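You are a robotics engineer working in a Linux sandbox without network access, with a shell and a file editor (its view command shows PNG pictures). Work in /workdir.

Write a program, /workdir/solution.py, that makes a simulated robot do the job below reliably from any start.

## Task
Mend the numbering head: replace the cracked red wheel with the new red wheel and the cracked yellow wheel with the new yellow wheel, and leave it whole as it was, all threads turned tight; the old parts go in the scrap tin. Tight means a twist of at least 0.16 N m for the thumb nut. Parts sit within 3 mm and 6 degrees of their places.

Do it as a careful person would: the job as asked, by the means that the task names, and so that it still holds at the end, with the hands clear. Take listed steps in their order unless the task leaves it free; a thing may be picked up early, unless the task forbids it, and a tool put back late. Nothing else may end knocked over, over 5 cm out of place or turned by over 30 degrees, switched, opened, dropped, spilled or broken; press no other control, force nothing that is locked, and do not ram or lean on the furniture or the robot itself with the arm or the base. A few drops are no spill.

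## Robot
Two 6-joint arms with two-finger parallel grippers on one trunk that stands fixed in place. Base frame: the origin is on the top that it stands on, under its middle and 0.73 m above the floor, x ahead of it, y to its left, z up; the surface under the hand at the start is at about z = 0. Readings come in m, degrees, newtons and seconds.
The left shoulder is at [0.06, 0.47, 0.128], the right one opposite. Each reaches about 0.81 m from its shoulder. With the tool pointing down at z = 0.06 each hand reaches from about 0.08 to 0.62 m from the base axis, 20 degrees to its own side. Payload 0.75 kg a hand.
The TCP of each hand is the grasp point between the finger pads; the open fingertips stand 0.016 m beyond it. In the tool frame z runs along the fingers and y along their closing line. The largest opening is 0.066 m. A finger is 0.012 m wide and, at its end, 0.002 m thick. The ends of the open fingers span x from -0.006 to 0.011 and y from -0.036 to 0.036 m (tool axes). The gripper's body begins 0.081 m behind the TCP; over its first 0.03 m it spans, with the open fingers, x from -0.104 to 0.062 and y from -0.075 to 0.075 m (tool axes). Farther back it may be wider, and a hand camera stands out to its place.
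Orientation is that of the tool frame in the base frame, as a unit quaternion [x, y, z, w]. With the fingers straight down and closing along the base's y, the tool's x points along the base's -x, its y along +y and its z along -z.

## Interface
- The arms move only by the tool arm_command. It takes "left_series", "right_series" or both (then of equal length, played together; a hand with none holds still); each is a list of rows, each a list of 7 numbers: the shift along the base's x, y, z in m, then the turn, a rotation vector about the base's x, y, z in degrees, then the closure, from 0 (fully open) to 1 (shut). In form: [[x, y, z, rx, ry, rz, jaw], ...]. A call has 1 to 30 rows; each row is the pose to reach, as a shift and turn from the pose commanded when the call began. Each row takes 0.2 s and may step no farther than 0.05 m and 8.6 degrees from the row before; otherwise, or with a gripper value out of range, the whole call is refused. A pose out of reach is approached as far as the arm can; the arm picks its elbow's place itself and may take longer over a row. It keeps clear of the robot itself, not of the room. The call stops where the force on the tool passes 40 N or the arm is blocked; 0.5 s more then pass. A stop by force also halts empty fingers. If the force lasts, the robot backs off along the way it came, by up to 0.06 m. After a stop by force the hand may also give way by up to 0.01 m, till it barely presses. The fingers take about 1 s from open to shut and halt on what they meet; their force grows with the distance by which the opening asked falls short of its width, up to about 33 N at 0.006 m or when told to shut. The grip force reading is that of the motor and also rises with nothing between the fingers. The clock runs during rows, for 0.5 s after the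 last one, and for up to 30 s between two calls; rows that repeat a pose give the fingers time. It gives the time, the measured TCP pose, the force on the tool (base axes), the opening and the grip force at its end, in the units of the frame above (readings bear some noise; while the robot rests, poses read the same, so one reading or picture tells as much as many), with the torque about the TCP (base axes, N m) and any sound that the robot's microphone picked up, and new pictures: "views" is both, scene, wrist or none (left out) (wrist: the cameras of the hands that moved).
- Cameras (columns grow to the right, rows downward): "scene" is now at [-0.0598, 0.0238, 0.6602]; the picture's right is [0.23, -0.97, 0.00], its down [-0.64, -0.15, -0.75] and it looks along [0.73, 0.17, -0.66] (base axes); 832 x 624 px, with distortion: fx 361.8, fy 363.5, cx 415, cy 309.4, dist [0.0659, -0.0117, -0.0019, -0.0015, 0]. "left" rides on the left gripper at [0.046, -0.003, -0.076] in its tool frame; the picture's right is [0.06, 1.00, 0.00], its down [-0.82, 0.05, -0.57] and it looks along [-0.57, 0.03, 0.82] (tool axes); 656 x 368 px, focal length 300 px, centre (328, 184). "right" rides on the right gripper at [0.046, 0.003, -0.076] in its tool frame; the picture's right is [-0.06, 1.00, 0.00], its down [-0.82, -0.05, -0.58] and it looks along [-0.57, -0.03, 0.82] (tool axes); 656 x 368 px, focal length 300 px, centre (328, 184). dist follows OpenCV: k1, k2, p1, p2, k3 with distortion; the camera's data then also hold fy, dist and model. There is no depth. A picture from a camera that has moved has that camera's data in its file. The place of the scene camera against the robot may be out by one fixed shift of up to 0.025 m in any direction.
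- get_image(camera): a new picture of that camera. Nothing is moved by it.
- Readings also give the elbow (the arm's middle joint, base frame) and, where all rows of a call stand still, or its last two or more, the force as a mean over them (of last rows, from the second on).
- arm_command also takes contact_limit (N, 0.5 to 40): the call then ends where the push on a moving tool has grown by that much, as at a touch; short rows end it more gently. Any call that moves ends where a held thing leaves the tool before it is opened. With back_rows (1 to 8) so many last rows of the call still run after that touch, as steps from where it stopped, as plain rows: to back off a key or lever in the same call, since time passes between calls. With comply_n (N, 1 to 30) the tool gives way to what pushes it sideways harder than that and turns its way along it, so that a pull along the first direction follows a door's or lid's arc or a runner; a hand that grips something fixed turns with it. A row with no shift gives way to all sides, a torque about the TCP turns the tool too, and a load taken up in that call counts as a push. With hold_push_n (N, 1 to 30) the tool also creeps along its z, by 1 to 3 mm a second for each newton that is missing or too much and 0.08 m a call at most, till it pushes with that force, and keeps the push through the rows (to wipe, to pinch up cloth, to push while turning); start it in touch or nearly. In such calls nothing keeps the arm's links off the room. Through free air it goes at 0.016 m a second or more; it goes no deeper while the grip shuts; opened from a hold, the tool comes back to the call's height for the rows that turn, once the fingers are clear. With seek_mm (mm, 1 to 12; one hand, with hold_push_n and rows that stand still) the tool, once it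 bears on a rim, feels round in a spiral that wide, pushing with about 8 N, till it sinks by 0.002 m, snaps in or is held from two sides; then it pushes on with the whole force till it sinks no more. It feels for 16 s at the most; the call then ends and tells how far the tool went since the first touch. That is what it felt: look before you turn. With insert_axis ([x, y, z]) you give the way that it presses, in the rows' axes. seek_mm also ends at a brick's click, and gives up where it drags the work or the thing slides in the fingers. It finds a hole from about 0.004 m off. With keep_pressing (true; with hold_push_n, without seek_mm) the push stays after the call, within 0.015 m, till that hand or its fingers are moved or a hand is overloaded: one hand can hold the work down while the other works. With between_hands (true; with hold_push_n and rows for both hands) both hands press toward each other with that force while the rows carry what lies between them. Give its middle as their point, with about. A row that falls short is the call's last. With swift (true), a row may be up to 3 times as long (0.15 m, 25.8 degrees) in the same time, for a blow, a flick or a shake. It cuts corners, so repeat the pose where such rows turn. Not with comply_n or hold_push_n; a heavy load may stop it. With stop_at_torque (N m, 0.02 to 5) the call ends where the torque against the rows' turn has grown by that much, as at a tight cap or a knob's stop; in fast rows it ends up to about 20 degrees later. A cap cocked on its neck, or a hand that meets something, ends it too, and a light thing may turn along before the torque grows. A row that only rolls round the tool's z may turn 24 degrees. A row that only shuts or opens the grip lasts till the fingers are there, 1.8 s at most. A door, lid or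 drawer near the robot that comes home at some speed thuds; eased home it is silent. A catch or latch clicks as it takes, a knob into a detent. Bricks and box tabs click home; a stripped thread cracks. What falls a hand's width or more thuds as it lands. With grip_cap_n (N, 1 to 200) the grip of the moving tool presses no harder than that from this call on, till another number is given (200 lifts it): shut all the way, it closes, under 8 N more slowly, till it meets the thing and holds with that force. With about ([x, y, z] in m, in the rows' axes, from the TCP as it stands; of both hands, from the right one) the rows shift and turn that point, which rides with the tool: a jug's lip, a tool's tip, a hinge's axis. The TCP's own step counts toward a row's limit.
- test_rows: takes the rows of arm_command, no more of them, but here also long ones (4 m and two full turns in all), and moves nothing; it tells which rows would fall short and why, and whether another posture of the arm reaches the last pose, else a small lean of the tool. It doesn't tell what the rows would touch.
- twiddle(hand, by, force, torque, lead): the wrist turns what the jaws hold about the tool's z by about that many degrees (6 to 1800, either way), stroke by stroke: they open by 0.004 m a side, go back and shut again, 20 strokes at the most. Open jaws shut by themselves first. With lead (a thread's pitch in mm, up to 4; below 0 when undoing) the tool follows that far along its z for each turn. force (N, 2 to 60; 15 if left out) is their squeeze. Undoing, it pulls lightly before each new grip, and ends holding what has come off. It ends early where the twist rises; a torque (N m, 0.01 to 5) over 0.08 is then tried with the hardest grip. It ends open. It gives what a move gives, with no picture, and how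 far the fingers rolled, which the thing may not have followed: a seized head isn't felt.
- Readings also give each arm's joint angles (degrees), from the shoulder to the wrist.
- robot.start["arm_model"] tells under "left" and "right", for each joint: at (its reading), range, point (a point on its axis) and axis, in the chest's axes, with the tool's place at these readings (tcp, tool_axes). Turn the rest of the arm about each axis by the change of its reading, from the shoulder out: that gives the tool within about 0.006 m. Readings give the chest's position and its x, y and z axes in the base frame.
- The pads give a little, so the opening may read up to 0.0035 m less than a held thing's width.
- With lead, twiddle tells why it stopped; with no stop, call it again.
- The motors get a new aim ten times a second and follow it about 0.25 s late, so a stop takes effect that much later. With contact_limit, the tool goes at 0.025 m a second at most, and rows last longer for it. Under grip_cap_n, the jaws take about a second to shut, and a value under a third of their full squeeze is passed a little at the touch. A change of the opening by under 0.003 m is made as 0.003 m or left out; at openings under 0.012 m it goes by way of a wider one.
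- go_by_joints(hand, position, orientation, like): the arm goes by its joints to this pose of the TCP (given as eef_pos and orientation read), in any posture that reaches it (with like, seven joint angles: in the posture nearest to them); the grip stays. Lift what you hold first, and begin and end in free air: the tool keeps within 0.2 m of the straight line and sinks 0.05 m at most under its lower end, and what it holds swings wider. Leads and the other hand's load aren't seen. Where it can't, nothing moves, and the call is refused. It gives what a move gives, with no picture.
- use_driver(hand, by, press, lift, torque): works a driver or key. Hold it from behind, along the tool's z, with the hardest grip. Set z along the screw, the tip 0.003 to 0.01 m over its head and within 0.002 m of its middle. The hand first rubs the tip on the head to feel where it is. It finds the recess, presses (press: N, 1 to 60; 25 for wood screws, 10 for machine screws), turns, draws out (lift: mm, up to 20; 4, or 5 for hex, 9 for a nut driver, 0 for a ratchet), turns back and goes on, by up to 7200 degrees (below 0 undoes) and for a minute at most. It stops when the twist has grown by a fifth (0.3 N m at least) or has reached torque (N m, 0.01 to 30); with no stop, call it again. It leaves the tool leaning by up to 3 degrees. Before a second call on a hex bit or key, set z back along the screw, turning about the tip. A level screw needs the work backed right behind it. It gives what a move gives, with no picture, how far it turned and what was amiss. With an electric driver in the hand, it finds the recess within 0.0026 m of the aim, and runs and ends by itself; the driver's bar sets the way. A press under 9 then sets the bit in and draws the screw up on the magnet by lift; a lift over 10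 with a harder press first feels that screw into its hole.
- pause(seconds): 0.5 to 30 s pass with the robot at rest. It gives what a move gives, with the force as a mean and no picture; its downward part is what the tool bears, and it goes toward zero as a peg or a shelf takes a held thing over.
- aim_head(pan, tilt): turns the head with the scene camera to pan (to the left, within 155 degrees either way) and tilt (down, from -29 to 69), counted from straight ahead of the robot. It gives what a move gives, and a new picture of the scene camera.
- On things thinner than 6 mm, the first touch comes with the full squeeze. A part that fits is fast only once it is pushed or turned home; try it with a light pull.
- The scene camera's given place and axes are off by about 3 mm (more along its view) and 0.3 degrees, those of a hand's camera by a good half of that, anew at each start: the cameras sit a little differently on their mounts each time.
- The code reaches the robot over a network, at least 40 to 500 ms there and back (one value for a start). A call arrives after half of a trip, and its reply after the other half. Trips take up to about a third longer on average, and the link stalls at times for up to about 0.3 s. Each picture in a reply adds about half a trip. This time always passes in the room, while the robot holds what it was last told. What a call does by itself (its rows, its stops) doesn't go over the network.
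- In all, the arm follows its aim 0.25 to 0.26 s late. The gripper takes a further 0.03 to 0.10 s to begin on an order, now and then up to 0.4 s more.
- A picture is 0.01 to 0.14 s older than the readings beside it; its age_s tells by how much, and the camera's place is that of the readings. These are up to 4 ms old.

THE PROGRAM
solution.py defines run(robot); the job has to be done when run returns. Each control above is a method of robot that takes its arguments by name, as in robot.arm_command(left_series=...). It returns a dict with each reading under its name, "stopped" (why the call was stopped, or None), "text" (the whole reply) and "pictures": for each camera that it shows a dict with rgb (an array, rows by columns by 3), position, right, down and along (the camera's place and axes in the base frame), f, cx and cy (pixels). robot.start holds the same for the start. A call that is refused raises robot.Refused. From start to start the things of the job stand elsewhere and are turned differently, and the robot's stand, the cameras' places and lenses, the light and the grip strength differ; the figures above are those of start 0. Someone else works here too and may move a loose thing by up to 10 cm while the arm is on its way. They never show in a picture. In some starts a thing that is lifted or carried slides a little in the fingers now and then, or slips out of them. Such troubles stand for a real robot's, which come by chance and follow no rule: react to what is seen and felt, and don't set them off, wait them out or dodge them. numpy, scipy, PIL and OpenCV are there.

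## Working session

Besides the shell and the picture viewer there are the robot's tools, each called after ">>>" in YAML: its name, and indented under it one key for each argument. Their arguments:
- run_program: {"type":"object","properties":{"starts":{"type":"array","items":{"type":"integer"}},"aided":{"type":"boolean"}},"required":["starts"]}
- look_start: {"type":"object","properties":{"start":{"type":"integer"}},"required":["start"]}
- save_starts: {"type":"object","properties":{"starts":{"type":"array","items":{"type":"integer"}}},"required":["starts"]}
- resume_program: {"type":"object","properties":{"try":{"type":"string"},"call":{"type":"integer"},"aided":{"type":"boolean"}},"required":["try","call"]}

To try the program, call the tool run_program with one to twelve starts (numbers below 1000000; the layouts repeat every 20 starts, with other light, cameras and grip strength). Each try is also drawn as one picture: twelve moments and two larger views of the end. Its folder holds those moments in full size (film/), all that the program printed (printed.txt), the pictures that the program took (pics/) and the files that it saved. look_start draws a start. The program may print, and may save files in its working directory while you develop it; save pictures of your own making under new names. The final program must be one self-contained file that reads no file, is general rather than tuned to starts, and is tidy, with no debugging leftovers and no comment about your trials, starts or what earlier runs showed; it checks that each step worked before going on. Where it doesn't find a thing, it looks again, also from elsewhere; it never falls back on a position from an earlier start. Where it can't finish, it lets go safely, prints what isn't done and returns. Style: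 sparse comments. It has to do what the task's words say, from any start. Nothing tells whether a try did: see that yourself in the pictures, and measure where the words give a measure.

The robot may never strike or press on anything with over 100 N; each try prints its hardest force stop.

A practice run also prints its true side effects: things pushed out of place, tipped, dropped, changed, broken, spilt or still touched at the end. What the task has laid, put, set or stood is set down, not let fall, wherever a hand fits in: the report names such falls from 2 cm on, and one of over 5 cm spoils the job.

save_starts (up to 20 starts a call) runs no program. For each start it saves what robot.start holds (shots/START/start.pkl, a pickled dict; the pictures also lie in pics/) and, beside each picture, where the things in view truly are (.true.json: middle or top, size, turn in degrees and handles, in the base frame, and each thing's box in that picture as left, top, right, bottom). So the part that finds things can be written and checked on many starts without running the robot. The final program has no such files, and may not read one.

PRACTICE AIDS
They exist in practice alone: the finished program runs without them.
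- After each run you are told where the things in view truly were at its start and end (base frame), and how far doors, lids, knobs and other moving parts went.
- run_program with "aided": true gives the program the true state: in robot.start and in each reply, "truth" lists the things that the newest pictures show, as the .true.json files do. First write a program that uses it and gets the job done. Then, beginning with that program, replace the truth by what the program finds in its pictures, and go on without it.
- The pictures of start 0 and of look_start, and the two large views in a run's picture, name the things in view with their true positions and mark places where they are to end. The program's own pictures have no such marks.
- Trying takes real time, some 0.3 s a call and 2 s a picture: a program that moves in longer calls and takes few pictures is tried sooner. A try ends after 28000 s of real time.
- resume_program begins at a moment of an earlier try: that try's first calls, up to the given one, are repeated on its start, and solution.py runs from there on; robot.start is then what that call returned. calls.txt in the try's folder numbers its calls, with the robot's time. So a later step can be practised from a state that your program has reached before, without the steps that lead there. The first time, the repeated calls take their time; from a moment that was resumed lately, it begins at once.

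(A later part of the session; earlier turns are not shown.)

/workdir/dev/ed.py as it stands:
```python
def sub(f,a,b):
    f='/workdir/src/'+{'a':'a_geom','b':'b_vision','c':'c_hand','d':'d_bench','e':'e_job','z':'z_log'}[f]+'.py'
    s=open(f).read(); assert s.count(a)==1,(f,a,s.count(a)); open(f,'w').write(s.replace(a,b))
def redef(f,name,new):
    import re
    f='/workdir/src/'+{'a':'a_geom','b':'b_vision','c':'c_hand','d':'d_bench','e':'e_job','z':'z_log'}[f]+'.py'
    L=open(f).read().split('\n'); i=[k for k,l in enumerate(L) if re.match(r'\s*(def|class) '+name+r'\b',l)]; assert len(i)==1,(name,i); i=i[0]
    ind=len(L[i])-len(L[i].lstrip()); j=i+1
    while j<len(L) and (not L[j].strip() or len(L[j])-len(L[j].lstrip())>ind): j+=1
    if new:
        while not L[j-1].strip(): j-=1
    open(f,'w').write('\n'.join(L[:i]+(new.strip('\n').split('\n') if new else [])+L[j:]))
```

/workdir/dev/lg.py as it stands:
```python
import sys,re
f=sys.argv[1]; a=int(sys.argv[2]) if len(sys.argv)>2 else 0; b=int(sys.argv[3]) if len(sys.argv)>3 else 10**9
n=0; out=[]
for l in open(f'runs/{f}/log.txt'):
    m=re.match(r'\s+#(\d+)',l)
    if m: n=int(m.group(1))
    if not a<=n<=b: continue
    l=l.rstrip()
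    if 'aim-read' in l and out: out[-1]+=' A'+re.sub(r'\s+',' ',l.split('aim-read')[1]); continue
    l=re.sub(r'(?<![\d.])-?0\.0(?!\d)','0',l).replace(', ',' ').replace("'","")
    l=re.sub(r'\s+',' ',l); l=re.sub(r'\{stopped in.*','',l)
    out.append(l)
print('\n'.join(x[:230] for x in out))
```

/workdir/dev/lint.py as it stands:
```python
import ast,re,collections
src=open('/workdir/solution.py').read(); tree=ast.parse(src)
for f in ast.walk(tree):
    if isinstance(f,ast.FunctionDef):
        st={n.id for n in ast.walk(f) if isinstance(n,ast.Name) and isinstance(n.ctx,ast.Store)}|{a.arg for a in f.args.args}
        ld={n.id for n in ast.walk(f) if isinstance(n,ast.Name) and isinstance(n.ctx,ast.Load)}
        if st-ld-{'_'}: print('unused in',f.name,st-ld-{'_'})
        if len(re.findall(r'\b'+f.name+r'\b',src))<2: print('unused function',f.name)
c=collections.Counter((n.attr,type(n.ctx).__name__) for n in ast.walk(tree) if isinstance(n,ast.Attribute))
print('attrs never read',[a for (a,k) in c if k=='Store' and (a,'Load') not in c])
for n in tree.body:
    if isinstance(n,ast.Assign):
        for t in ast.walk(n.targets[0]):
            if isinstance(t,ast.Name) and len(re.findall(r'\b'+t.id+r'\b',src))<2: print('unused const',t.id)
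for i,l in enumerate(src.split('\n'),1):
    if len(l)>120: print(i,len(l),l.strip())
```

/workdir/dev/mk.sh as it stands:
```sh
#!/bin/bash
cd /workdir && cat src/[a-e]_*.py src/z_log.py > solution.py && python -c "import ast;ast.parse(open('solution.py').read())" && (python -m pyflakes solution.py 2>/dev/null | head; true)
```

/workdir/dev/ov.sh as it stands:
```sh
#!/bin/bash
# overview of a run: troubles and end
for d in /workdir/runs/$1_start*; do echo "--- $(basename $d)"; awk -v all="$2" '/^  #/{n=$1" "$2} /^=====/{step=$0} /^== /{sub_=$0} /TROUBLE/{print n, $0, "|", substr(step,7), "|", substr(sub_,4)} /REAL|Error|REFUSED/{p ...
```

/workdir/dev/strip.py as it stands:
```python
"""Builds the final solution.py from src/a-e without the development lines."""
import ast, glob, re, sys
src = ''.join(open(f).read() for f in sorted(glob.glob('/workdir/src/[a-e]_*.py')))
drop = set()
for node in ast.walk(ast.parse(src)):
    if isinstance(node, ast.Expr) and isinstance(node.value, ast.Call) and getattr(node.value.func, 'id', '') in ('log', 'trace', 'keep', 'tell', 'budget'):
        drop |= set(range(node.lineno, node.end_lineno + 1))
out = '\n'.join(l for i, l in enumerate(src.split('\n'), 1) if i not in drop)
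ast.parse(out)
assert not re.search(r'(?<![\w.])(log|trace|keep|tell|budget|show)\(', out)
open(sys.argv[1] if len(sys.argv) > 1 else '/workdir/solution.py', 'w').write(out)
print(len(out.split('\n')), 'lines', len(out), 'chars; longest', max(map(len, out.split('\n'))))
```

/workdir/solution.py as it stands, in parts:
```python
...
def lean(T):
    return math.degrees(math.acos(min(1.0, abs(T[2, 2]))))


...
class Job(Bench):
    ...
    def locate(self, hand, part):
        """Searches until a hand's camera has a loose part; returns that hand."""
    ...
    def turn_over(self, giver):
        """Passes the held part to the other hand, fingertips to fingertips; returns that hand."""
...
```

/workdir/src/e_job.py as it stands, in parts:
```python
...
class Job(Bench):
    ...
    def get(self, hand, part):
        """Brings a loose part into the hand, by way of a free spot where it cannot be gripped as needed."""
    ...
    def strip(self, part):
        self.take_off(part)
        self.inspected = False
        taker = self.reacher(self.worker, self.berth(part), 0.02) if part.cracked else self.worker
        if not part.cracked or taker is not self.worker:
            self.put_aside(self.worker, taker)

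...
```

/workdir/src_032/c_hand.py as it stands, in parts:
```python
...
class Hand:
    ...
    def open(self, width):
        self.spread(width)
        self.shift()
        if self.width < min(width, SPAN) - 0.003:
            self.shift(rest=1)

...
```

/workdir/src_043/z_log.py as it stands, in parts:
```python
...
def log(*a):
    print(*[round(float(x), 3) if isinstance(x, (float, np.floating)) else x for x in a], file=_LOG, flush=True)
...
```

```bash
cd /workdir && dev/ov.sh 044 all; python dev/lg.py 044_start149 20 300 | grep -B8 -A8 "started" | cut -c1-140; python dev/lg.py 044_start149 20 120 | grep "see.*nut\|nudge\|grip" | cut -c1-140 | head -30
```

```text
--- 044_start149
#14 770 ===== find the thumb nut
#18 777 ===== tighten the thumb nut
#18 777 == nudge thumb nut [324.0, 198.6, 10.9, 50.2, -12.3, -14.5] [334.3, 196.0, 4.1, 0.0, 0.0, 166.3] [367.9, 187.8, 37.0, 0.0, 0.0, -13.7] (np.float64(0.005301943898229931), np.float64(0
#29 800 == grasp thumb nut left [-0.0, 5.5, 23.3, 0.0, -19.6, -90.0]
#38 810 == turn over thumb nut
#62 843 == put aside thumb nut
#77 865 TROUBLE something is in the way of the thumb nut | tighten the thumb nut | put aside thumb nut
#77 865 ===== tighten the thumb nut
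#78 866 == put aside thumb nut
#93 884 ===== tighten the thumb nut
#96 888 == grasp thumb nut right [0.0, 0.0, 21.5, 0.0, 0.0, -6.0]
#105 896 == put aside thumb nut
#117 916 == grasp thumb nut left [0.0, 0.0, 21.5, 0.0, 0.0, 6.0]
#125 924 == bring thumb nut
#146 963 == screw
#147 964 == grasp thumb nut left [0.0, 0.0, 21.5, 0.0, 0.0, -172.2]
#159 982 == grasp thumb nut left [0.0, 0.0, 21.5, 0.0, 0.0, -173.0]
#171 999 == grasp thumb nut left [0.0, 0.0, 21.5, 0.0, 0.0, -173.1]
#186 1021 == grasp thumb nut left [0.0, 0.0, 21.5, 0.0, 0.0, -173.0]
#201 1040 == grasp thumb nut left [0.0, 0.0, 21.5, 0.0, 0.0, -172.8]
#214 1058 == grasp thumb nut left [0.0, 0.0, 21.5, 0.0, 0.0, -172.9]
#227 1084 == grasp thumb nut left [0.0, 0.0, 21.5, 0.0, 0.0, -172.8]
#241 1111 == grasp thumb nut left [0.0, 0.0, 21.5, 0.0, 0.0, -172.8]
#265 1142 == grasp thumb nut left [0.0, 0.0, 21.5, 0.0, 0.0, -172.8]
#285 1164 REAL 959.046 CPU 17.891 00:35:50
 #137 936 L (1r [0.2 0.4 -4.0 0 0.1 0.1]) > p [316.9 123.0 135.8] z [-1.5 -2.7] y87.7 F [0.6 0.3 0.7] T-0.04 w26.9/33 A [3.58 3.13 8.35] [-0
 rel [0.9 -0.2 110.9 -0.2 -0.2 0.1] level 110.33 seat 102.5
 #138 937 L (1r [0.1 0.5 -4.0 0.1 0.1 -0.1]) > p [316.4 124.0 131.5] z [-1.8 -2.7] y87.9 F [1.2 -0.9 0.9] T0.02 w26.6/33 A [4.22 2.68 8.65] 
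 rel [-0.1 -0.8 106.6 -0.1 0.1 0.3] level 106.052 seat 102.5
 #139 938 L (1r [0 0 -4.0 0.1 -0.1 -0.1]) > p [316.5 123.8 130.5] z [-1.8 -2.7] y87.9 F [-1.5 2.2 11.0] T-0.04 w26.5/33 A [4.12 2.88 5.65] [
 rel [0.1 -0.7 105.6 -0.1 0.1 0.3] level 105.057 seat 102.5
 #140 955 L (4r [0 0 0 0 0 0]) > p [317.5 124.6 130.1] z [-2.6 -3.2] y82.4 F [-2.0 -1.2 6.5] T-0.16 w25.9/33 {hold_push_n: 6 seek_mm: 3} {th
 #141 959 L (13r [0 0 0 -4.9 -15.2 -291.3]) > p [314.8 123.9 128.7] z [-1.8 -3.8] y151.0 F [-2.6 -2.3 1.4] T0.08 w25.9/33 {hold_push_n: 7 st
 started 103.272
 #142 960 L (1r [0 0 4.0 0 0 0]) > p [314.8 123.9 128.7] z [-1.8 -3.8] y151.0 F [-1.9 -3.2 0.7] T0.04 w25.9/33 A [ 5.82 2.78 11.45] [ 0.94 -
 #143 960 L (1r [0 0 4.0 0 0 0]) > p [314.8 124.1 128.9] z [-1.8 -3.8] y150.9 F [-0.7 -5.6 -5.5] T0.05 w25.9/33 A [ 5.82 2.58 15.25] [ 0.94 
 #144 961 L (1r [0 -0.1 4.0 0 0 0]) > p [314.9 125.5 129.5] z [-2.2 -3.5] y151.0 F [-1.6 -4.4 -8.4] T-0.01 w25.9/33 A [ 5.72 1.11 18.65] [ 0
 #145 962 L (1r [0 0 -4.0 0 0 0]) > p [314.9 125.3 129.4] z [-2.2 -3.5] y151.0 F [-4.0 -5.2 -4.1] T-0.01 w25.9/33 A [ 5.72 1.31 14.75] [ 0.6
 #146 963 L (1r [0 0 0 0 0 0]) > p [318.9 129.6 129.3] z [-2.3 -3.0] y151.4 F [-2.9 -0.8 -2.0] T0.01 w40.2/1 A [ 1.72 -2.99 14.85] [ 0.11 -1
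== screw
 #147 964 L (2r [0 0 47.8 0 0 0]) > p [326.0 132.4 169.0] z [-2.8 -2.0] y151.7 F [-0.9 -0.4 -1.1] T0.01 w39.8/0 A [-5.38 -5.79 22.95] [-0.81
== grasp thumb nut left [0 0 21.5 0 0 -172.2]
 #23 789 L (2r [0 0 0 0 0 0]) > p [365.4 189.0 167.5] z [-1.5 -2.7] y-13.6 F [-1.0 0.8 -0.3] T-0.03 w0/0 {grip_cap_n: 10} A [ 4.71 -0.72 7.7
 see 30 thumb nut q0.81 [306.2 195.9 -4.0 -0.3 -0.5 6.4]
 grip [0 0 -90.0] room -0.001
 grip [0 0 -90.0] room -0.001
 grip [0 -19.6 -90.0] room 0.005
 grip [0 -19.6 90.0] room 0.005
 see 34 thumb nut q0.70 [311.7 198.8 3.2 -0.8 0 4.9]
 see 36 thumb nut q0.73 [311.7 198.4 1.7 -0.5 0.2 1.8]
 #38 810 L (2r [0 0 0 0 0 0]) > p [312.3 204.5 26.5] z [-0.6 -22.3] y-87.4 F [-0.1 -0.4 1.2] T0.05 w26.9/34 {grip_cap_n: 40} A [ 1.36 -1.53 
 see 48 thumb nut q0.79 [-9.6 9.0 10.5 -1.4 1.1 -10.6]
 see 50 thumb nut q0.68 [5.2 -1.2 -0.6 1.0 -1.8 -8.2]
 see 52 thumb nut q0.69 [0.3 1.1 -1.8 -0.5 -2.4 -10.3]
 see 54 thumb nut q0.73 [1.4 -1.3 -4.8 -2.6 1.5 12.3]
 #61 842 R (2r [0 0 0 0 0 0]) > p [196.8 -20.8 292.7] z [15.5 54.6] y24.6 F [1.8 -2.9 0.1] T0.12 w26.6/34 {grip_cap_n: 40} A [ 1.33 68.71 10
 see 66 held thumb nut q0.78 [208.3 -1.2 259.9 -20.5 -51.5 37.6]
 see 82 held thumb nut q0.73 [211.2 -17.6 134.5 -16.6 -43.2 40.0]
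 see 97 thumb nut q0.84 [269.3 -148.0 -7.6 0.5 0.4 17.0]
 grip [0 0 -6.0] room 0.036
 grip [18.6 -6.1 -18.0] room 0.024
 grip [-19.5 2.0 -6.0] room 0.031
 see 100 thumb nut q0.78 [267.0 -143.6 -1.2 -0.2 0.2 18.1]
 see 103 thumb nut q0.78 [266.6 -143.0 0 1.4 1.4 16.4]
 #105 896 R (2r [0 0 0 0 0 0]) > p [266.4 -141.9 22.9] z [0.2 -0.1] y11.3 F [0.2 0.1 2.4] T0.01 w26.8/34 {grip_cap_n: 40} A [-1.65 3.67 2.65
 see 108 held thumb nut q0.75 [270.8 -95.3 152.7 -0.1 -0.8 20.2]
 see 118 thumb nut q0.86 [236.6 -5.3 2.3 -0.3 -0.7 6.0]
 grip [0 0 6.0] room 0.024
 grip [0 0 6.0] room 0.024
 grip [17.0 9.8 30.0] room 0.052
 grip [-17.0 9.8 -30.0] room 0.03
 see 121 thumb nut q0.82 [237.1 -6.5 4.9 0.1 0.1 7.2]
```

>>> resume_program:
  try: "043_start147"
  call: 420

```text
start 147: the program ran to its end; ended at 1026 s after 194 calls; force stops 0; side effects: none; picture: runs/045_start147/film.png
truly, at the start (base frame, m): white wheel middle [0.353, 0.197, 0.041], turned -91.0 degrees; red wheel middle [0.398, 0.333, 0.014], turned -65.0 degrees; blue wheel middle [0.353, 0.197, 0.067], turned -91.0 degrees; yellow wheel middle [0.328, 0.508, 0.014], turned -42.0 degrees; end plate middle [0.353, 0.19, 0.091], turned -91.0 degrees; thumb nut middle [0.353, 0.197, 0.104], turned -91.0 degrees; cracked red wheel middle [0.353, 0.197, 0.054], turned -91.0 degrees; cracked yellow wheel middle [0.353, 0.197, 0.08], turned -91.0 degrees; scrap tin top [0.4, 0.0, 0.011], turned -91.0 degrees; numbering press knob middle [0.308, -0.497, 0.071], turned to -0.0 degrees (shut 0.0, open 18.0); numbering press middle [0.311, -0.497, 0.039], turned -91.0 degrees; postage printer print key middle [0.578, -0.293, 0.126], slid to -0.0 (shut 0.0, open 0.003); postcard bundle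 middle [0.609, -0.519, 0.051], turned -110.0 degrees; postcard bundle middle [0.599, -0.508, 0.029], turned -84.0 degrees; postcard bundle middle [0.604, -0.514, 0.007], turned -101.0 degrees; service block middle [0.353, 0.197, 0.057], turned -91.0 degrees
truly, at the end (base frame, m): white wheel middle [0.343, 0.195, 0.041], turned -101.0 degrees; red wheel middle [0.343, 0.195, 0.054], turned -100.0 degrees; blue wheel middle [0.343, 0.195, 0.067], turned -100.0 degrees; yellow wheel middle [0.343, 0.195, 0.08], turned -100.0 degrees; end plate middle [0.342, 0.188, 0.091], turned -101.0 degrees; thumb nut middle [0.343, 0.195, 0.104], turned -3.0 degrees; cracked red wheel middle [0.401, 0.025, 0.018], turned -109.0 degrees; cracked yellow wheel middle [0.4, -0.025, 0.018], turned -109.0 degrees; scrap tin top [0.4, 0.0, 0.011], turned -91.0 degrees; numbering press knob middle [0.308, -0.497, 0.071], turned to -0.0 degrees (shut 0.0, open 18.0); library seal press lever middle [0.312, 0.653, 0.129], turned to -0.0 degrees (shut 0.0, open 26.0); numbering press middle [0.311, -0.497, 0.039], turned -91.0 degrees; library seal press seal die middle [0.339, 0.652, 0.055], slid to -0.0 (shut 0.0, open 0.016); library seal press middle [0.339, 0.652, 0.046], turned -91.0 degrees; postage printer print key middle [0.578, -0.293, 0.126], slid to -0.0 (shut 0.0, open 0.003); service block middle [0.343, 0.195, 0.057], turned -101.0 degrees
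truly, parts that move: numbering press knob turns from 0 (shut) to 18 (open) degrees: -0 at the start, -0 to -0 on the way, -0 at the end; postage printer print key slides from 0 (shut) to 3 (open) mm: -0 at the start, -0 to -0 on the way, -0 at the end; library seal press lever turns from 0 (shut) to 26 (open) degrees: -0 at the start, -0 to -0 on the way, -0 at the end; library seal press seal die slides from 0 (shut) to 16 (open) mm: -0 at the start, -0 to -0 on the way, -0 at the end; sleeve heat sealer bar turns from 0 (shut) to 24 (open) degrees: -0 at the start, -0 to -0 on the way, -0 at the end; coin counting bank zero key slides from 0 (shut) to 3 (open) mm: -0 at the start, -0 to -0 on the way, -0 at the end
```

```bash
cd /workdir && python dev/strip.py; python dev/lg.py 044_start149 38 92 | grep -v "collar\|places" | cut -c1-200; python dev/lg.py 045_start147 20 300 | grep -B7 -A5 "started" | cut -c1-140; python dev/lg.py 043_start147 0 420 | grep "^ head" | awk '{printf "%s ", $7}'
```

```text
1666 lines 80265 chars; longest 119
 #38 810 L (2r [0 0 0 0 0 0]) > p [312.3 204.5 26.5] z [-0.6 -22.3] y-87.4 F [-0.1 -0.4 1.2] T0.05 w26.9/34 {grip_cap_n: 40} A [ 1.36 -1.53 2.97] [-0.29 -0.43 0.32]
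 taken [-2.8 0 -25.4 19.6 0 90.0]
== turn over thumb nut
 #39 812 L (6r [0 0 150.6 0 0 0]) > p [311.9 206.2 164.9] z [-1.9 -21.3] y-87.2 F [0.8 1.0 -2.0] T0.01 w26.9/33 A [ 1.76 -3.23 15.18] [-1.32 -1.84 0.45]
 #40 814 L (6r [0 0 0 0.2 48.5 113.5]) > p [312.5 206.9 167.2] z [-1.5 -21.2] y36.2 F [0.2 0.1 -2.2] T-0.03 w26.9/33 A [ 1.16 -3.93 12.88] [-1.41 -1.37 0.35]
 #41 816 L (7r [-102.5 -186.9 112.8 18.9 -0.2 -0.4]) > p [212.5 17.7 280.2] z [-0.5 -3.0] y35.5 F [-1.4 3.8 -2.5] T-0.04 w26.9/33 A [-1.34 -1.63 12.68] [-1.23 -0.49 0.31]
 #42 819 L (12r [0 0 0 -90.0 0 0]) > p [208.5 14.2 286.7] z [-0.6 -57.2] y35.1 F [0.6 -0.7 0.6] T0.01 w26.9/33 A [2.66 1.87 6.18] [-1.35 0.1 0.63]
 #43 820 R go_by_joints > p [279.3 -471.1 272.6] z [-0.7 0.1] y-119.7 F [-1.7 0.6 -1.2] T-0.03 w65.9/0
mount right [ 0.43 -0.65 0.61] 0.763
 #45 823 R (7r [0 0 0 -0.7 -0.7 155.7]) > p [279.7 -471.1 273.0] z [-1.0 0.2] y35.2 F [-0.4 -0.4 -1.4] T0.00 w65.9/0 A [2.2 0.3 5.7] [ 0.12 -1.26 0.83]
 #46 825 R (9r [-69.7 341.1 7.0 -0.2 -1.0 0.8]) > p [212.4 -130.8 278.4] z [0.4 -0.9] y36.8 F [-2.2 -2.0 -1.6] T0.01 w65.9/0 A [-0.2 1.1 7.3] [ 1.07 -0.82 0.01]
 #47 828 R (12r [0 0 0 90.0 0 0]) > p [209.4 -128.1 281.7] z [0.8 57.3] y36.1 F [-0.6 1.0 1.2] T-0.02 w65.9/0 A [ 2.8 -1.6 4. ] [ 1.16 0.02 -0.48]
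 see 48 thumb nut q0.79 [-9.6 9.0 10.5 -1.4 1.1 -10.6]
 rel [7.1 -59.6 111.0 -1.2 20.5 -20.5] [0 0 21.5 0 0 -18.0]
 #49 831 R (8r [-37.4 59.2 16.2 -10.8 -2.6 -18.0]) > p [181.0 -80.6 287.6] z [16.0 54.0] y27.0 F [1.3 -2.4 0] T0.16 w65.9/0 {right hand out of reach approached as far as the arm can: row 8 (row 8: joi
 see 50 thumb nut q0.68 [5.2 -1.2 -0.6 1.0 -1.8 -8.2]
 rel [-10.2 -12.9 78.2 0.2 0.9 -15.1] [0 0 21.5 0 0 -18.0]
 #51 833 R (4r [3.2 29.5 10.0 0.2 2.8 -1.2]) > p [185.2 -66.9 291.9] z [15.9 54.0] y25.9 F [1.6 -2.9 -0.1] T0.21 w65.9/0 {right hand out of reach approached as far as the arm can: row 3 (row 3: joint 
 see 52 thumb nut q0.69 [0.3 1.1 -1.8 -0.5 -2.4 -10.3]
 rel [-4.0 -7.6 67.2 -0.7 -1.7 -15.9] [0 0 21.5 0 0 -18.0]
 #53 834 R (3r [3.4 28.7 2.7 2.0 1.7 0.7]) > p [190.9 -38.7 293.4] z [15.6 54.3] y21.2 F [-0.2 -2.3 0] T0.05 w65.9/0 A [-9.6 26.35 21.18] [ 0.63 0.79 -3.48]
 see 54 thumb nut q0.73 [1.4 -1.3 -4.8 -2.6 1.5 12.3]
 rel [0.8 -2.5 43.9 -2.6 0.7 -21.3] [0 0 21.5 0 0 -18.0]
 #55 836 R (3r [4.5 21.9 -2.5 0.7 -3.9 -1.4]) > p [191.4 -29.4 293.8] z [15.3 54.5] y24.9 F [2.6 -2.7 -1.2] T0.17 w65.9/0 {right hand out of reach approached as far as the arm can: row 2 (row 2: joint
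 #56 836 R (1r [3.4 10.7 -2.8 0.7 -0.4 -1.9]) > p [191.9 -27.6 293.1] z [15.3 54.5] y23.5 F [0.9 -2.3 -0.4] T0.04 w65.9/0 {right hand out of reach approached as far as the arm can: row 1 (row 1: joint
 #57 838 R (1r [2.9 9.2 -2.1 0.5 -1.6 -1.8]) > p [192.6 -25.6 292.2] z [15.3 54.5] y23.6 F [2.1 -3.0 -0.1] T0.08 w65.9/0 {right hand out of reach approached as far as the arm can: row 1 (row 1: joint 
 #58 838 R (1r [2.4 7.5 -1.3 0.2 -1.4 -1.8]) > p [193.0 -23.9 292.2] z [15.3 54.6] y23.5 F [0 -2.2 0.4] T0.02 w65.9/0 {right hand out of reach approached as far as the arm can: row 1 (row 1: joint 4 a
 #59 839 R (1r [2.0 6.1 -1.3 0.1 -1.5 -1.8]) > p [193.4 -22.4 292.2] z [15.3 54.5] y25.3 F [2.2 -3.1 -1.5] T0.16 w65.9/0 {right hand out of reach approached as far as the arm can: row 1 (row 1: joint 
 #60 840 R (1r [1.7 4.8 -1.3 0.6 -0.1 -2.0]) > p [195.1 -21.3 292.0] z [15.5 54.5] y25.0 F [2.6 -2.9 -0.4] T0.10 w65.9/0 {right hand out of reach approached as far as the arm can: row 1 (row 1: joint 
 rel [1.0 -0.7 26.0 -1.6 1.5 -17.6] [0 0 21.5 0 0 -18.0]
 #61 842 R (2r [0 0 0 0 0 0]) > p [196.8 -20.8 292.7] z [15.5 54.6] y24.6 F [1.8 -2.9 0.1] T0.12 w26.6/34 {grip_cap_n: 40} A [ 1.33 68.71 10.57] [ 3.23 -4.47 -14.75]
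 taken [-2.1 0 -25.2 -1.7 0 18.0]
 #62 843 L (1r [0 0 0 0 0 0]) > p [211.2 14.8 287.9] z [0.1 -57.2] y36.4 F [-0.1 0.1 1.2] T0.03 w65.9/0 A [-0.04 1.27 4.98] [-0.63 -0.54 -0.01]
== put aside thumb nut
 #63 847 L (14r [68.8 455.2 -17.9 80.6 58.3 49.6]) > p [276.0 467.5 266.8] z [-2.9 -2.7] y104.8 F [-0.9 -0.7 -1.7] T0.05 w65.9/0 A [3.96 3.77 8.18] [ 0.42 -1.04 0.21]
 #64 848 R go_by_joints > p [196.1 -21.4 286.7] z [15.5 54.3] y24.3 F [-0.3 -1.4 0.3] T0.03 w26.6/33
 #65 849 R (11r [73.3 -72.9 -117.6 -75.1 28.2 -7.7]) > p [200.8 -26.1 269.1] z [15.5 52.2] y23.0 F [0 -0.5 1.0] T0.00 w26.6/33 {right hand out of reach approached as far as the arm can: "row 2 (row 2:
 held [-1.1 -0.4 -27.6 -1.7 0 18.2] loose q0.78 [-0.4 -0.6 -27.6 -5.9 0.8 18.4]
 see 66 held thumb nut q0.78 [208.3 -1.2 259.9 -20.5 -51.5 37.6]
 bare 66 0 0
 #67 850 R go_by_joints > p [202.8 -28.5 264.5] z [16.1 51.6] y22.0 F [-0.3 -1.3 0.2] T0.04 w26.6/33
 #68 851 R (9r [43.3 21.2 -95.4 -66.1 25.2 -6.1]) > p [202.9 -28.7 263.7] z [16.2 51.5] y22.3 F [-0.8 -1.2 0.1] T0.04 w26.6/33 {right hand out of reach approached as far as the arm can: "row 1 (row 1:
 #69 852 R (8r [36.8 18.2 -181.6 -56.0 21.6 -5.4]) > p [203.1 -28.7 263.6] z [16.1 51.5] y22.2 F [0 -1.8 -1.3] T0.05 w26.6/33 {right hand out of reach approached as far as the arm can: "row 1 (row 1: 
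 #70 853 R (8r [36.6 18.2 -183.5 -55.9 21.4 -5.3]) > p [203.6 -28.5 261.6] z [16.2 51.4] y22.1 F [0.2 -0.6 -0.3] T0.04 w26.6/33 {right hand out of reach approached as far as the arm can: "row 1 (row 1
 #71 854 R (9r [36.2 18.0 -206.2 -55.7 21.5 -5.3]) > p [203.8 -28.2 260.5] z [16.2 51.3] y22.0 F [-0.2 -0.7 -0.1] T-0.02 w26.6/33 {right hand out of reach approached as far as the arm can: "row 1 (row
 #72 855 R (9r [36.0 17.7 -207.1 -55.6 21.4 -5.2]) > p [204.0 -28.0 259.0] z [16.3 51.2] y22.1 F [-0.1 -1.4 0.1] T0.00 w26.6/34 {right hand out of reach approached as far as the arm can: "row 1 (row 1
 #73 856 R (9r [35.8 17.6 -205.7 -55.4 21.5 -5.2]) > p [204.2 -27.8 257.6] z [16.4 51.1] y21.5 F [-0.9 -1.3 -0.8] T0.01 w26.6/33 {right hand out of reach approached as far as the arm can: "row 1 (row 
 #74 858 R (8r [0 0 -30.0 0 0 0]) > p [203.5 -26.4 233.0] z [15.3 51.3] y22.7 F [-0.1 0.3 1.3] T0.00 w26.6/33 {contact_limit: 5} A [ 221.95 111.15 -1065.45] [-7.1 2.97 -0.84]
 #75 860 R (8r [0 0 -30.0 0 0 0]) > p [205.3 -26.4 203.0] z [15.6 51.2] y22.0 F [0.3 0.6 -0.2] T0.01 w26.6/32 {contact_limit: 5} A [ 220.15 111.15 -1065.45] [-7.18 2.68 -0.34]
 #76 863 R (8r [0 0 -30.0 0 0 0]) > p [205.0 -26.2 173.4] z [15.6 51.2] y22.1 F [-0.3 1.0 1.0] T0.00 w26.6/33 {contact_limit: 5} A [ 220.45 110.95 -1065.85] [-7.21 2.76 -0.45]
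 #77 865 R (8r [0 0 -30.0 0 0 0]) > p [204.0 -26.8 143.2] z [15.3 51.3] y22.7 F [0 1.2 0] T0.05 w26.6/33 {contact_limit: 5} A [ 221.45 111.55 -1065.65] [-7.15 3. -0.86]
TROUBLE something is in the way of the thumb nut
===== tighten the thumb nut
 #78 866 R (2r [0 0 0 0 0 0]) > p [204.0 -26.8 143.1] z [15.3 51.3] y22.7 F [0.6 0.4 0.4] T0.05 w26.6/33 A [ 221.45 111.55 -1065.55] [-7.15 3. -0.86]
== put aside thumb nut
 #79 867 R (2r [0 0 34.0 0 0 0]) > p [203.5 -32.0 161.4] z [15.4 50.6] y22.5 F [-0.1 -0.2 -0.3] T0.05 w26.6/33 A [ 221.95 116.75 -1049.84] [-5.54 2.56 -0.6 ]
 #80 868 R go_by_joints > p [202.9 -33.5 157.2] z [15.4 50.1] y22.1 F [1.2 0.7 -0.3] T0.02 w26.6/33
 #81 869 R (9r [38.1 -26.1 11.9 -61.9 23.3 -6.3]) > p [204.4 -39.8 151.2] z [14.4 46.0] y21.4 F [1.5 -0.2 0.3] T0.01 w26.6/33 {right hand out of reach approached as far as the arm can: "row 2 (row 2: 
 held [-1.1 -0.4 -28.2 -1.7 0 18.2] loose q0.73 [-1.1 -1.1 -28.5 -0.1 4.6 20.2]
 see 82 held thumb nut q0.73 [211.2 -17.6 134.5 -16.6 -43.2 40.0]
 bare 82 0 0
 #83 871 R (1r [0 0 25.9 0 0 0]) > p [206.4 -39.6 161.0] z [15.1 46.1] y21.2 F [1.1 -0.5 -0.4] T0.04 w26.6/33 {right hand out of reach approached as far as the arm can: "row 1 (row 1: the arm cant tak
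 #84 872 R (1r [0 0 16.1 0 0 0]) > p [206.9 -39.9 164.1] z [15.0 46.3] y20.8 F [0.6 0.2 0] T-0.01 w26.6/33 {right hand out of reach approached as far as the arm can: "row 1 (row 1: the arm cant take t
 #85 873 R go_by_joints > p [207.5 -40.4 163.8] z [15.2 46.1] y20.5 F [0.7 2.0 -0.8] T0.03 w26.6/33
 #86 874 R (8r [56.8 -106.1 5.3 -54.0 20.8 -5.1]) > p [207.5 -40.4 163.8] z [15.2 46.0] y20.7 F [0 1.6 0.3] T0.03 w26.6/34 {right hand out of reach approached as far as the arm can: "row 1 (row 1: the
 #87 875 R (7r [48.3 -90.2 -78.4 -45.8 17.7 -4.4]) > p [207.5 -40.6 163.5] z [15.2 46.0] y20.9 F [0.5 1.4 0.1] T0.01 w26.6/34 {right hand out of reach approached as far as the arm can: "row 1 (row 1: 
 #88 878 R (7r [48.3 -90.0 -80.1 -45.7 17.8 -4.6]) > p [250.1 -132.6 82.3] z [2.1 7.2] y16.1 F [-0.6 -2.2 0.8] T0.02 w26.6/33 A [ 110.1 -193.6 -63.4] [-98.59 37.68 -9.48]
 #89 878 R (2r [12.1 -11.8 -27.6 -6.1 1.8 -1.0]) > p [263.2 -146.7 54.3] z [0.3 1.0] y14.9 F [-1.2 -0.9 -0.4] T-0.01 w26.6/33 A [ 109.05 -191.32 -62.97] [-98.08 38.44 -10.27]
 #90 881 R (8r [0 0 -30.0 0 0 0]) > p [266.7 -142.1 29.5] z [0.8 1.6] y14.9 F [-0.1 -0.3 2.3] T0.02 w26.6/33 {contact_limit: 5} A [ 105.55 -195.92 -68.17] [-98.7 38.93 -10.5 ]
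 #91 882 R (8r [0 0 -30.0 0 0 0]) > p [267.5 -142.2 28.6] z [0.9 1.7] y14.9 F [1.3 -1.1 3.2] T-0.03 w26.6/33 {contact_limit: 5} stopped in row 3 (right hand): the force on the tool changed by as much 
 down -4.678 [267.2 -142.7 0 -2.2 2.6 35.0]
 #92 883 R (1r [0 0 0 0 0 0]) > p [267.2 -143.0 28.7] z [0.8 1.6] y14.8 F [0.1 -0.5 0.3] T0.00 w42.7/0 A [ 0.3 0.8 -0.1] [-98.65 39.04 -10.41]
 rel [1.6 1.1 102.8 -0.2 -0.4 0.1] level 110.165 seat 102.5
 #41 743 L (1r [-0.4 1.0 -4.0 0.1 0.2 -0.1]) > p [342.7 196.4 128.6] z [-1.2 0.4] y96.3 F [1.2 1.5 2.0] T0.03 w23.7/33 A [-1.11 -1.51 2.07] 
 rel [1.0 0.8 99.8 -0.2 -0.4 -0.5] level 106.95 seat 102.5
 #42 744 L (1r [0 0 -4.0 0.1 0.2 0.3]) > p [342.9 195.8 127.2] z [-1.0 0.3] y96.3 F [0 1.1 6.8] T0.01 w23.7/32 A [-1.31 -0.91 -0.53] [-0.08 
 rel [1.6 1.2 98.4 -0.3 -0.6 -0.5] level 105.451 seat 102.5
 #43 761 L (4r [0 0 0 0 0 0]) > p [343.0 195.8 126.9] z [-1.2 0.2] y96.5 F [-0.1 -0.2 6.6] T-0.35 w23.7/34 {hold_push_n: 6 seek_mm: 3} {the 
 #44 764 L (13r [0 0 0 -5.8 1.0 -296.5]) > p [343.7 196.6 125.7] z [-0.8 -0.1] y160.9 F [2.0 -2.6 7.3] T0.02 w23.7/33 {hold_push_n: 7 stop_a
 started 103.848
 #45 766 L (1r [0 0 4.0 0 0 0]) > p [343.7 196.6 125.7] z [-0.7 -0.1] y160.7 F [3.1 -2.8 6.0] T0.05 w23.7/33 A [-2.11 -1.71 4.97] [ 0.28 0.4
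 #46 767 L (1r [0 0 4.0 0 0 0]) > p [342.7 197.0 126.2] z [-0.9 -0.1] y160.5 F [4.4 -6.1 1.3] T-0.01 w23.7/33 A [-1.11 -2.11 8.47] [ 0.25 0.
 #47 768 L (1r [0.3 -0.1 4.0 0 0 0]) > p [340.8 197.2 126.9] z [-1.5 0.3] y160.1 F [2.6 -5.1 -3.5] T0.01 w23.7/33 A [ 1.13 -2.44 11.77] [-0.
 #48 769 L (1r [1.0 -0.2 4.0 0 0 0]) > p [338.9 198.7 128.0] z [-2.1 0.6] y160.1 F [-0.7 -3.2 -7.5] T0.03 w23.7/33 A [ 3.99 -4.14 14.67] [-0
 #49 770 L (1r [0 0 -4.0 0 0 0]) > p [339.0 198.6 127.8] z [-2.1 0.6] y160.1 F [0.8 -2.6 -6.1] T0.02 w23.7/33 A [ 3.89 -4.04 10.87] [-0.42 -
-90.6] -90.6] -90.4] -90.8] -91.0] -90.8] -90.9] -91.0] -90.9] -91.0] -90.9] -90.8] -91.0] -92.8] -92.9] -95.0] -94.8] -96.9] -97.0] -99.3] -99.2] -99.3] -99.0] -99.6] -99.4] -99.2] -99.7] -99.6] -99.5] -100.4] -100.1] -100.0] -100.2] -100.4] -100.4] -100.6] -100.4] 
```

```bash
cd /workdir && python - <<'EOF'
import glob,re
for f in sorted(glob.glob('runs/0[2-4]*/log.txt')):
    sub=None; cnt={}
    for l in open(f):
        if l.startswith('== '): 
            sub=l[3:].strip()[:24]
            if sub.startswith('turn over'): cnt.setdefault(sub,0)
        if 'out of reach' in l: cnt[sub]=cnt.get(sub,0)+1
    if cnt: print(f[5:-8],cnt)
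EOF
grep -m2 "out of reach" runs/044_start149/log.txt | cut -c130-600; grep "#65 " runs/044_start149/log.txt | cut -c130-700; grep -n "def get" -A22 src/e_job.py
```

```text
020_start7 {'scrap cracked red wheel': 1}
021_start41 {'scrap cracked red wheel': 1}
021_start43 {'screw': 1}
023_start3 {'turn over red wheel': 0}
023_start6 {'turn over red wheel': 0}
025_start46 {'turn over red wheel': 0}
027_start46 {'turn over red wheel': 0}
028_start46 {'turn over red wheel': 0, 'turn over yellow wheel': 0, 'put aside yellow wheel': 8, 'turn over thumb nut': 0}
029_start22 {'turn over red wheel': 0, 'put aside red wheel': 2, 'turn over thumb nut': 0, 'put aside thumb nut': 1}
029_start27 {'turn over yellow wheel': 0, 'turn over thumb nut': 0, 'scrap cracked red wheel': 1}
029_start30 {'turn over red wheel': 0, 'turn over thumb nut': 0}
029_start33 {'turn over red wheel': 0, 'turn over thumb nut': 0}
029_start35 {'turn over red wheel': 0, 'turn over thumb nut': 0}
029_start39 {'turn over red wheel': 0, 'turn over thumb nut': 0}
030_start47 {'scrap cracked red wheel': 1}
030_start52 {'scrap cracked red wheel': 1}
030_start68 {'scrap cracked red wheel': 1}
031_start1 {'put aside red wheel': 1, 'turn over red wheel': 0, 'turn over thumb nut': 0}
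031_start2 {'grasp thumb nut left -18': 1}
031_start4 {'turn over thumb nut': 0}
032_start2 {'turn over red wheel': 0}
032_start4 {'grasp thumb nut left -10': 1}
032_start7 {'grasp red wheel left 18': 1, 'turn over red wheel': 0}
035_start5 {'turn over thumb nut': 0}
036_start14 {'turn over red wheel': 0, 'turn over thumb nut': 0}
039_start3 {'turn over thumb nut': 0, 'put aside thumb nut': 1}
040_start127 {'scrap cracked red wheel': 1}
043_start147 {'scrap cracked red wheel': 1}
043_start148 {'scrap cracked red wheel': 1}
043_start152 {'turn over yellow wheel': 0}
044_start149 {'turn over thumb nut': 8, 'put aside thumb nut': 12}
16 w65.9/0   {'right hand out of reach, approached as far as the arm can': 'row 8 (row 8: joint 4 at its end (1 is at the shoulder); short by 0.01 m and 3.0 degrees)'}
5.9/0   {'right hand out of reach, approached as far as the arm can': 'row 3 (row 3: joint 4 at its end (1 is at the shoulder); short by 0.008 m and 1.0 degrees)'}
0.00 w26.6/33   {'right hand out of reach, approached as far as the arm can': "row 2 (row 2: the arm can't take that pose from this posture; short by 0.013 m and 7.0 degrees)"}
343:    def get(self, hand, part):
344-        """Brings a loose part into the hand, by way of a free spot where it cannot be gripped as needed."""
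345-        for _ in range(4):
346-            finder = self.locate(hand, part)
347-            if part.cracked and self.in_tin(part.at):
348-                return
349-            grip = self.working_grip(hand, part) if finder is hand else None
350-            makeshift, room = self.any_grip(finder, part)
351-            if room < 0 and self.nudge(finder, part):
352-                continue
353-            if room < -0.004:
354-                raise Trouble(f'there is no room to grip the {part.name}')
355-            self.grasp(finder, part, makeshift if grip is None else grip)
356-            if part.overturned:
357-                finder = self.turn_over(finder)
358-            elif grip is not None:
359-                return
360-            self.put_aside(finder, hand)
361-        raise Trouble(f'the {part.name} cannot be gripped as needed')
362-
363-    def working_grip(self, hand, part):
364-        """A grip in which the part can go straight to its place, or None."""
365-        if lean(part.at) > LEANS or part.overturned:
```

```bash
cd /workdir && python - <<'EOF'
exec(open('dev/ed.py').read())
sub('e','''        for _ in range(4):
            finder = self.locate(hand, part)''','''        for _ in range(6):
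            finder = self.locate(hand, part)''')
sub('e','''            if part.overturned:
                finder = self.turn_over(finder)
            elif grip is not None:
                return
''','''            if grip is not None and not part.overturned:
                return
            if part.overturned and lean(finder.hold) < 8:
                finder = self.turn_over(finder)
''')
EOF
python dev/strip.py && python dev/lint.py && cp solution.py dev/final_046.py && rm -rf src_046 && cp -r src src_046 && dev/mk.sh
```

```text
1666 lines 80313 chars; longest 119
attrs never read []
```

>>> run_program:
  starts: [155,156,157,158,159,160,161,162,163,164,165,167]

```text
start 155: the program ran to its end; ended at 816 s after 520 calls; force stops 0; side effects: none; picture: runs/046_start155/film.png
truly, at the start (base frame, m): white wheel middle [0.317, 0.171, 0.036], turned -89.0 degrees; red wheel middle [0.374, 0.277, 0.008], turned 26.0 degrees; blue wheel middle [0.317, 0.171, 0.063], turned -89.0 degrees; yellow wheel middle [0.437, 0.426, 0.008], turned -167.0 degrees; end plate middle [0.317, 0.163, 0.087], turned -89.0 degrees; thumb nut middle [0.317, 0.171, 0.1], turned -89.0 degrees; cracked red wheel middle [0.317, 0.171, 0.049], turned -89.0 degrees; cracked yellow wheel middle [0.317, 0.171, 0.076], turned -89.0 degrees; scrap tin top [0.371, -0.028, 0.006], turned -89.0 degrees; scrap tin middle [0.371, -0.028, 0.013], turned -89.0 degrees; service block middle [0.317, 0.171, 0.052], turned -89.0 degrees; grey baize board middle [0.317, 0.171, -0.004], turned -89.0 degrees; sleeve heat sealer bar middle [0.573, 0.399, 0.086], turned to -0.0 degrees (shut 0.0, open 24.0); leaflet middle [0.577, 0.035, 0.113], turned -95.0 degrees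; sleeve heat sealer middle [0.562, 0.399, 0.028], turned -89.0 degrees; library seal press lever middle [0.26, 0.625, 0.123], turned to -0.0 degrees (shut 0.0, open 26.0)
truly, at the end (base frame, m): white wheel middle [0.316, 0.171, 0.036], turned -90.0 degrees; red wheel middle [0.316, 0.172, 0.049], turned -88.0 degrees; blue wheel middle [0.316, 0.172, 0.063], turned -89.0 degrees; yellow wheel middle [0.316, 0.171, 0.076], turned -88.0 degrees; end plate middle [0.316, 0.164, 0.087], turned -89.0 degrees; thumb nut middle [0.316, 0.172, 0.1], turned -159.0 degrees; cracked red wheel middle [0.374, -0.004, 0.012], turned -71.0 degrees; cracked yellow wheel middle [0.375, -0.053, 0.012], turned 145.0 degrees; scrap tin top [0.371, -0.028, 0.006], turned -89.0 degrees; numbering press knob middle [0.296, -0.525, 0.065], turned to -0.0 degrees (shut 0.0, open 18.0); library seal press lever middle [0.26, 0.625, 0.123], turned to -0.0 degrees (shut 0.0, open 26.0); library seal press seal die middle [0.287, 0.625, 0.049], slid to -0.0 (shut 0.0, open 0.016); numbering press middle [0.3, -0.525, 0.033], turned -89.0 degrees; library seal press middle [0.287, 0.625, 0.04], turned -89.0 degrees; postage printer print key middle [0.56, -0.311, 0.12], slid to -0.0 (shut 0.0, open 0.003); sleeve heat sealer bar middle [0.573, 0.399, 0.086], turned to -0.0 degrees (shut 0.0, open 24.0)
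truly, parts that move: sleeve heat sealer bar turns from 0 (shut) to 24 (open) degrees: -0 at the start, -0 to -0 on the way, -0 at the end; library seal press lever turns from 0 (shut) to 26 (open) degrees: -0 at the start, -0 to -0 on the way, -0 at the end; library seal press seal die slides from 0 (shut) to 16 (open) mm: -0 at the start, -0 to -0 on the way, -0 at the end; postage printer print key slides from 0 (shut) to 3 (open) mm: -0 at the start, -0 to -0 on the way, -0 at the end; coin counting bank zero key slides from 0 (shut) to 3 (open) mm: -0 at the start, -0 to -0 on the way, -0 at the end; numbering press knob turns from 0 (shut) to 18 (open) degrees: -0 at the start, -0 to -0 on the way, -0 at the end

start 156: the program ran to its end; ended at 866 s after 564 calls; force stops 0; side effects: none; picture: runs/046_start156/film.png
truly, at the start (base frame, m): white wheel middle [0.357, 0.169, 0.043], turned -97.0 degrees; red wheel middle [0.378, 0.329, 0.015], turned -177.0 degrees; blue wheel middle [0.357, 0.169, 0.07], turned -97.0 degrees; yellow wheel middle [0.395, 0.43, 0.015], turned 136.0 degrees; end plate middle [0.356, 0.161, 0.095], turned -97.0 degrees; thumb nut middle [0.357, 0.169, 0.108], turned -97.0 degrees; cracked red wheel middle [0.357, 0.169, 0.057], turned -97.0 degrees; cracked yellow wheel middle [0.357, 0.169, 0.083], turned -97.0 degrees; scrap tin top [0.387, -0.043, 0.012], turned -97.0 degrees; scrap tin middle [0.387, -0.043, 0.02], turned -97.0 degrees; service block middle [0.357, 0.169, 0.059], turned -97.0 degrees; grey baize board middle [0.357, 0.169, 0.002], turned -97.0 degrees; library seal press lever middle [0.361, 0.627, 0.129], turned to -0.0 degrees (shut 0.0, open 26.0); sleeve heat sealer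 bar middle [0.642, 0.362, 0.092], turned to -0.0 degrees (shut 0.0, open 24.0); leaflet middle [0.585, -0.057, 0.122], turned -99.0 degrees; library seal press seal die middle [0.388, 0.624, 0.055], slid to -0.0 (shut 0.0, open 0.016)
truly, at the end (base frame, m): white wheel middle [0.349, 0.168, 0.043], turned -105.0 degrees; red wheel middle [0.35, 0.168, 0.057], turned -105.0 degrees; blue wheel middle [0.35, 0.167, 0.07], turned -105.0 degrees; yellow wheel middle [0.35, 0.167, 0.083], turned -105.0 degrees; end plate middle [0.348, 0.16, 0.095], turned -104.0 degrees; thumb nut middle [0.35, 0.168, 0.108], turned -157.0 degrees; cracked red wheel middle [0.389, -0.028, 0.019], turned -79.0 degrees; cracked yellow wheel middle [0.383, -0.078, 0.019], turned -43.0 degrees; scrap tin top [0.387, -0.043, 0.012], turned -97.0 degrees; numbering press knob middle [0.245, -0.517, 0.071], turned to -0.0 degrees (shut 0.0, open 18.0); library seal press lever middle [0.361, 0.627, 0.129], turned to -0.0 degrees (shut 0.0, open 26.0); numbering press middle [0.248, -0.518, 0.039], turned -97.0 degrees; library seal press seal die middle [0.388, 0.624, 0.055], slid to -0.0 (shut 0.0, open 0.016); postage printer print key middle [0.534, -0.341, 0.126], slid to -0.0 (shut 0.0, open 0.003); library seal press middle [0.388, 0.624, 0.046], turned -97.0 degrees; postcard bundle middle [0.543, -0.568, 0.051], turned -116.0 degrees
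truly, parts that move: library seal press lever turns from 0 (shut) to 26 (open) degrees: -0 at the start, -0 to -0 on the way, -0 at the end; sleeve heat sealer bar turns from 0 (shut) to 24 (open) degrees: -0 at the start, -0 to -0 on the way, -0 at the end; library seal press seal die slides from 0 (shut) to 16 (open) mm: -0 at the start, -0 to -0 on the way, -0 at the end; postage printer print key slides from 0 (shut) to 3 (open) mm: -0 at the start, -0 to -0 on the way, -0 at the end; numbering press knob turns from 0 (shut) to 18 (open) degrees: -0 at the start, -0 to -0 on the way, -0 at the end

start 157: the program ran to its end; ended at 772 s after 604 calls; force stops 0; side effects: none; picture: runs/046_start157/film.png
truly, at the start (base frame, m): white wheel middle [0.322, 0.069, 0.041], turned -88.0 degrees; red wheel middle [0.389, 0.271, 0.012], turned 78.0 degrees; blue wheel middle [0.322, 0.069, 0.067], turned -88.0 degrees; yellow wheel middle [0.363, 0.341, 0.012], turned -10.0 degrees; end plate middle [0.322, 0.062, 0.092], turned -88.0 degrees; thumb nut middle [0.322, 0.069, 0.105], turned -88.0 degrees; cracked red wheel middle [0.322, 0.069, 0.054], turned -88.0 degrees; cracked yellow wheel middle [0.322, 0.069, 0.081], turned -88.0 degrees; scrap tin top [0.382, -0.139, 0.009], turned -88.0 degrees; sleeve heat sealer bar middle [0.574, 0.303, 0.089], turned to -0.0 degrees (shut 0.0, open 24.0); postage printer print key middle [0.574, -0.408, 0.123], slid to -0.0 (shut 0.0, open 0.003); sleeve heat sealer middle [0.563, 0.302, 0.031], turned -88.0 degrees; numbering press knob middle [0.315, -0.626, 0.068], turned to -0.0 degrees (shut 0.0, open 18.0); picture postcard middle [0.707, 0.387, 0.302], turned -88.0 degrees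; sleeve heat sealer plug middle [0.722, 0.208, 0.123], turned -88.0 degrees; postage printer middle [0.586, -0.407, 0.056], turned -88.0 degrees
truly, at the end (base frame, m): white wheel middle [0.323, 0.068, 0.041], turned -87.0 degrees; red wheel middle [0.323, 0.068, 0.054], turned -87.0 degrees; blue wheel middle [0.323, 0.068, 0.067], turned -87.0 degrees; yellow wheel middle [0.322, 0.068, 0.081], turned -87.0 degrees; end plate middle [0.323, 0.061, 0.092], turned -88.0 degrees; thumb nut middle [0.323, 0.068, 0.105], turned 135.0 degrees; cracked red wheel middle [0.383, -0.124, 0.016], turned -143.0 degrees; cracked yellow wheel middle [0.386, -0.174, 0.016], turned -178.0 degrees; scrap tin top [0.382, -0.139, 0.009], turned -88.0 degrees; library seal press lever middle [0.256, 0.523, 0.126], turned to -0.0 degrees (shut 0.0, open 26.0); library seal press seal die middle [0.283, 0.524, 0.052], slid to -0.0 (shut 0.0, open 0.016); numbering press knob middle [0.315, -0.626, 0.068], turned to -0.0 degrees (shut 0.0, open 18.0); library seal press middle [0.283, 0.524, 0.043], turned -88.0 degrees; coin counting bank zero key middle [0.492, 0.585, 0.073], slid to -0.0 (shut 0.0, open 0.003); numbering press middle [0.319, -0.626, 0.036], turned -88.0 degrees; postage printer print key middle [0.574, -0.408, 0.123], slid to -0.0 (shut 0.0, open 0.003)
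truly, parts that move: sleeve heat sealer bar turns from 0 (shut) to 24 (open) degrees: -0 at the start, -0 to -0 on the way, -0 at the end; postage printer print key slides from 0 (shut) to 3 (open) mm: -0 at the start, -0 to -0 on the way, -0 at the end; numbering press knob turns from 0 (shut) to 18 (open) degrees: -0 at the start, -0 to -0 on the way, -0 at the end; library seal press lever turns from 0 (shut) to 26 (open) degrees: -0 at the start, -0 to -0 on the way, -0 at the end; library seal press seal die slides from 0 (shut) to 16 (open) mm: -0 at the start, -0 to -0 on the way, -0 at the end; coin counting bank zero key slides from 0 (shut) to 3 (open) mm: -0 at the start, -0 to -0 on the way, -0 at the end; hole punch lever turns from 0 (shut) to 20 (open) degrees: -0 at the start, -0 to -0 on the way, -0 at the end

start 158: the program ran to its end; ended at 711 s after 590 calls; force stops 0; side effects: none; picture: runs/046_start158/film.png
truly, at the start (base frame, m): white wheel middle [0.305, 0.015, 0.046], turned -87.0 degrees; red wheel middle [0.378, 0.2, 0.017], turned 35.0 degrees; blue wheel middle [0.305, 0.015, 0.073], turned -87.0 degrees; yellow wheel middle [0.396, 0.33, 0.017], turned 26.0 degrees; end plate middle [0.306, 0.008, 0.098], turned -87.0 degrees; thumb nut middle [0.305, 0.015, 0.111], turned -87.0 degrees; cracked red wheel middle [0.305, 0.015, 0.06], turned -87.0 degrees; cracked yellow wheel middle [0.305, 0.015, 0.087], turned -87.0 degrees; scrap tin top [0.369, -0.185, 0.014], turned -87.0 degrees; postage printer print key middle [0.568, -0.456, 0.129], slid to -0.0 (shut 0.0, open 0.003); service block middle [0.305, 0.015, 0.063], turned -87.0 degrees; grey baize board middle [0.305, 0.015, 0.005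], turned -87.0 degrees; postage printer middle [0.58, -0.455, 0.062], turned -87.0 degrees; numbering press knob middle [0.313, -0.68, 0.074], turned to -0.0 degrees (shut 0.0, open 18.0); sleeve heat sealer bar middle [0.552, 0.254, 0.096], turned to -0.0 degrees (shut 0.0, open 24.0); numbering press middle [0.317, -0.68, 0.042], turned -87.0 degrees
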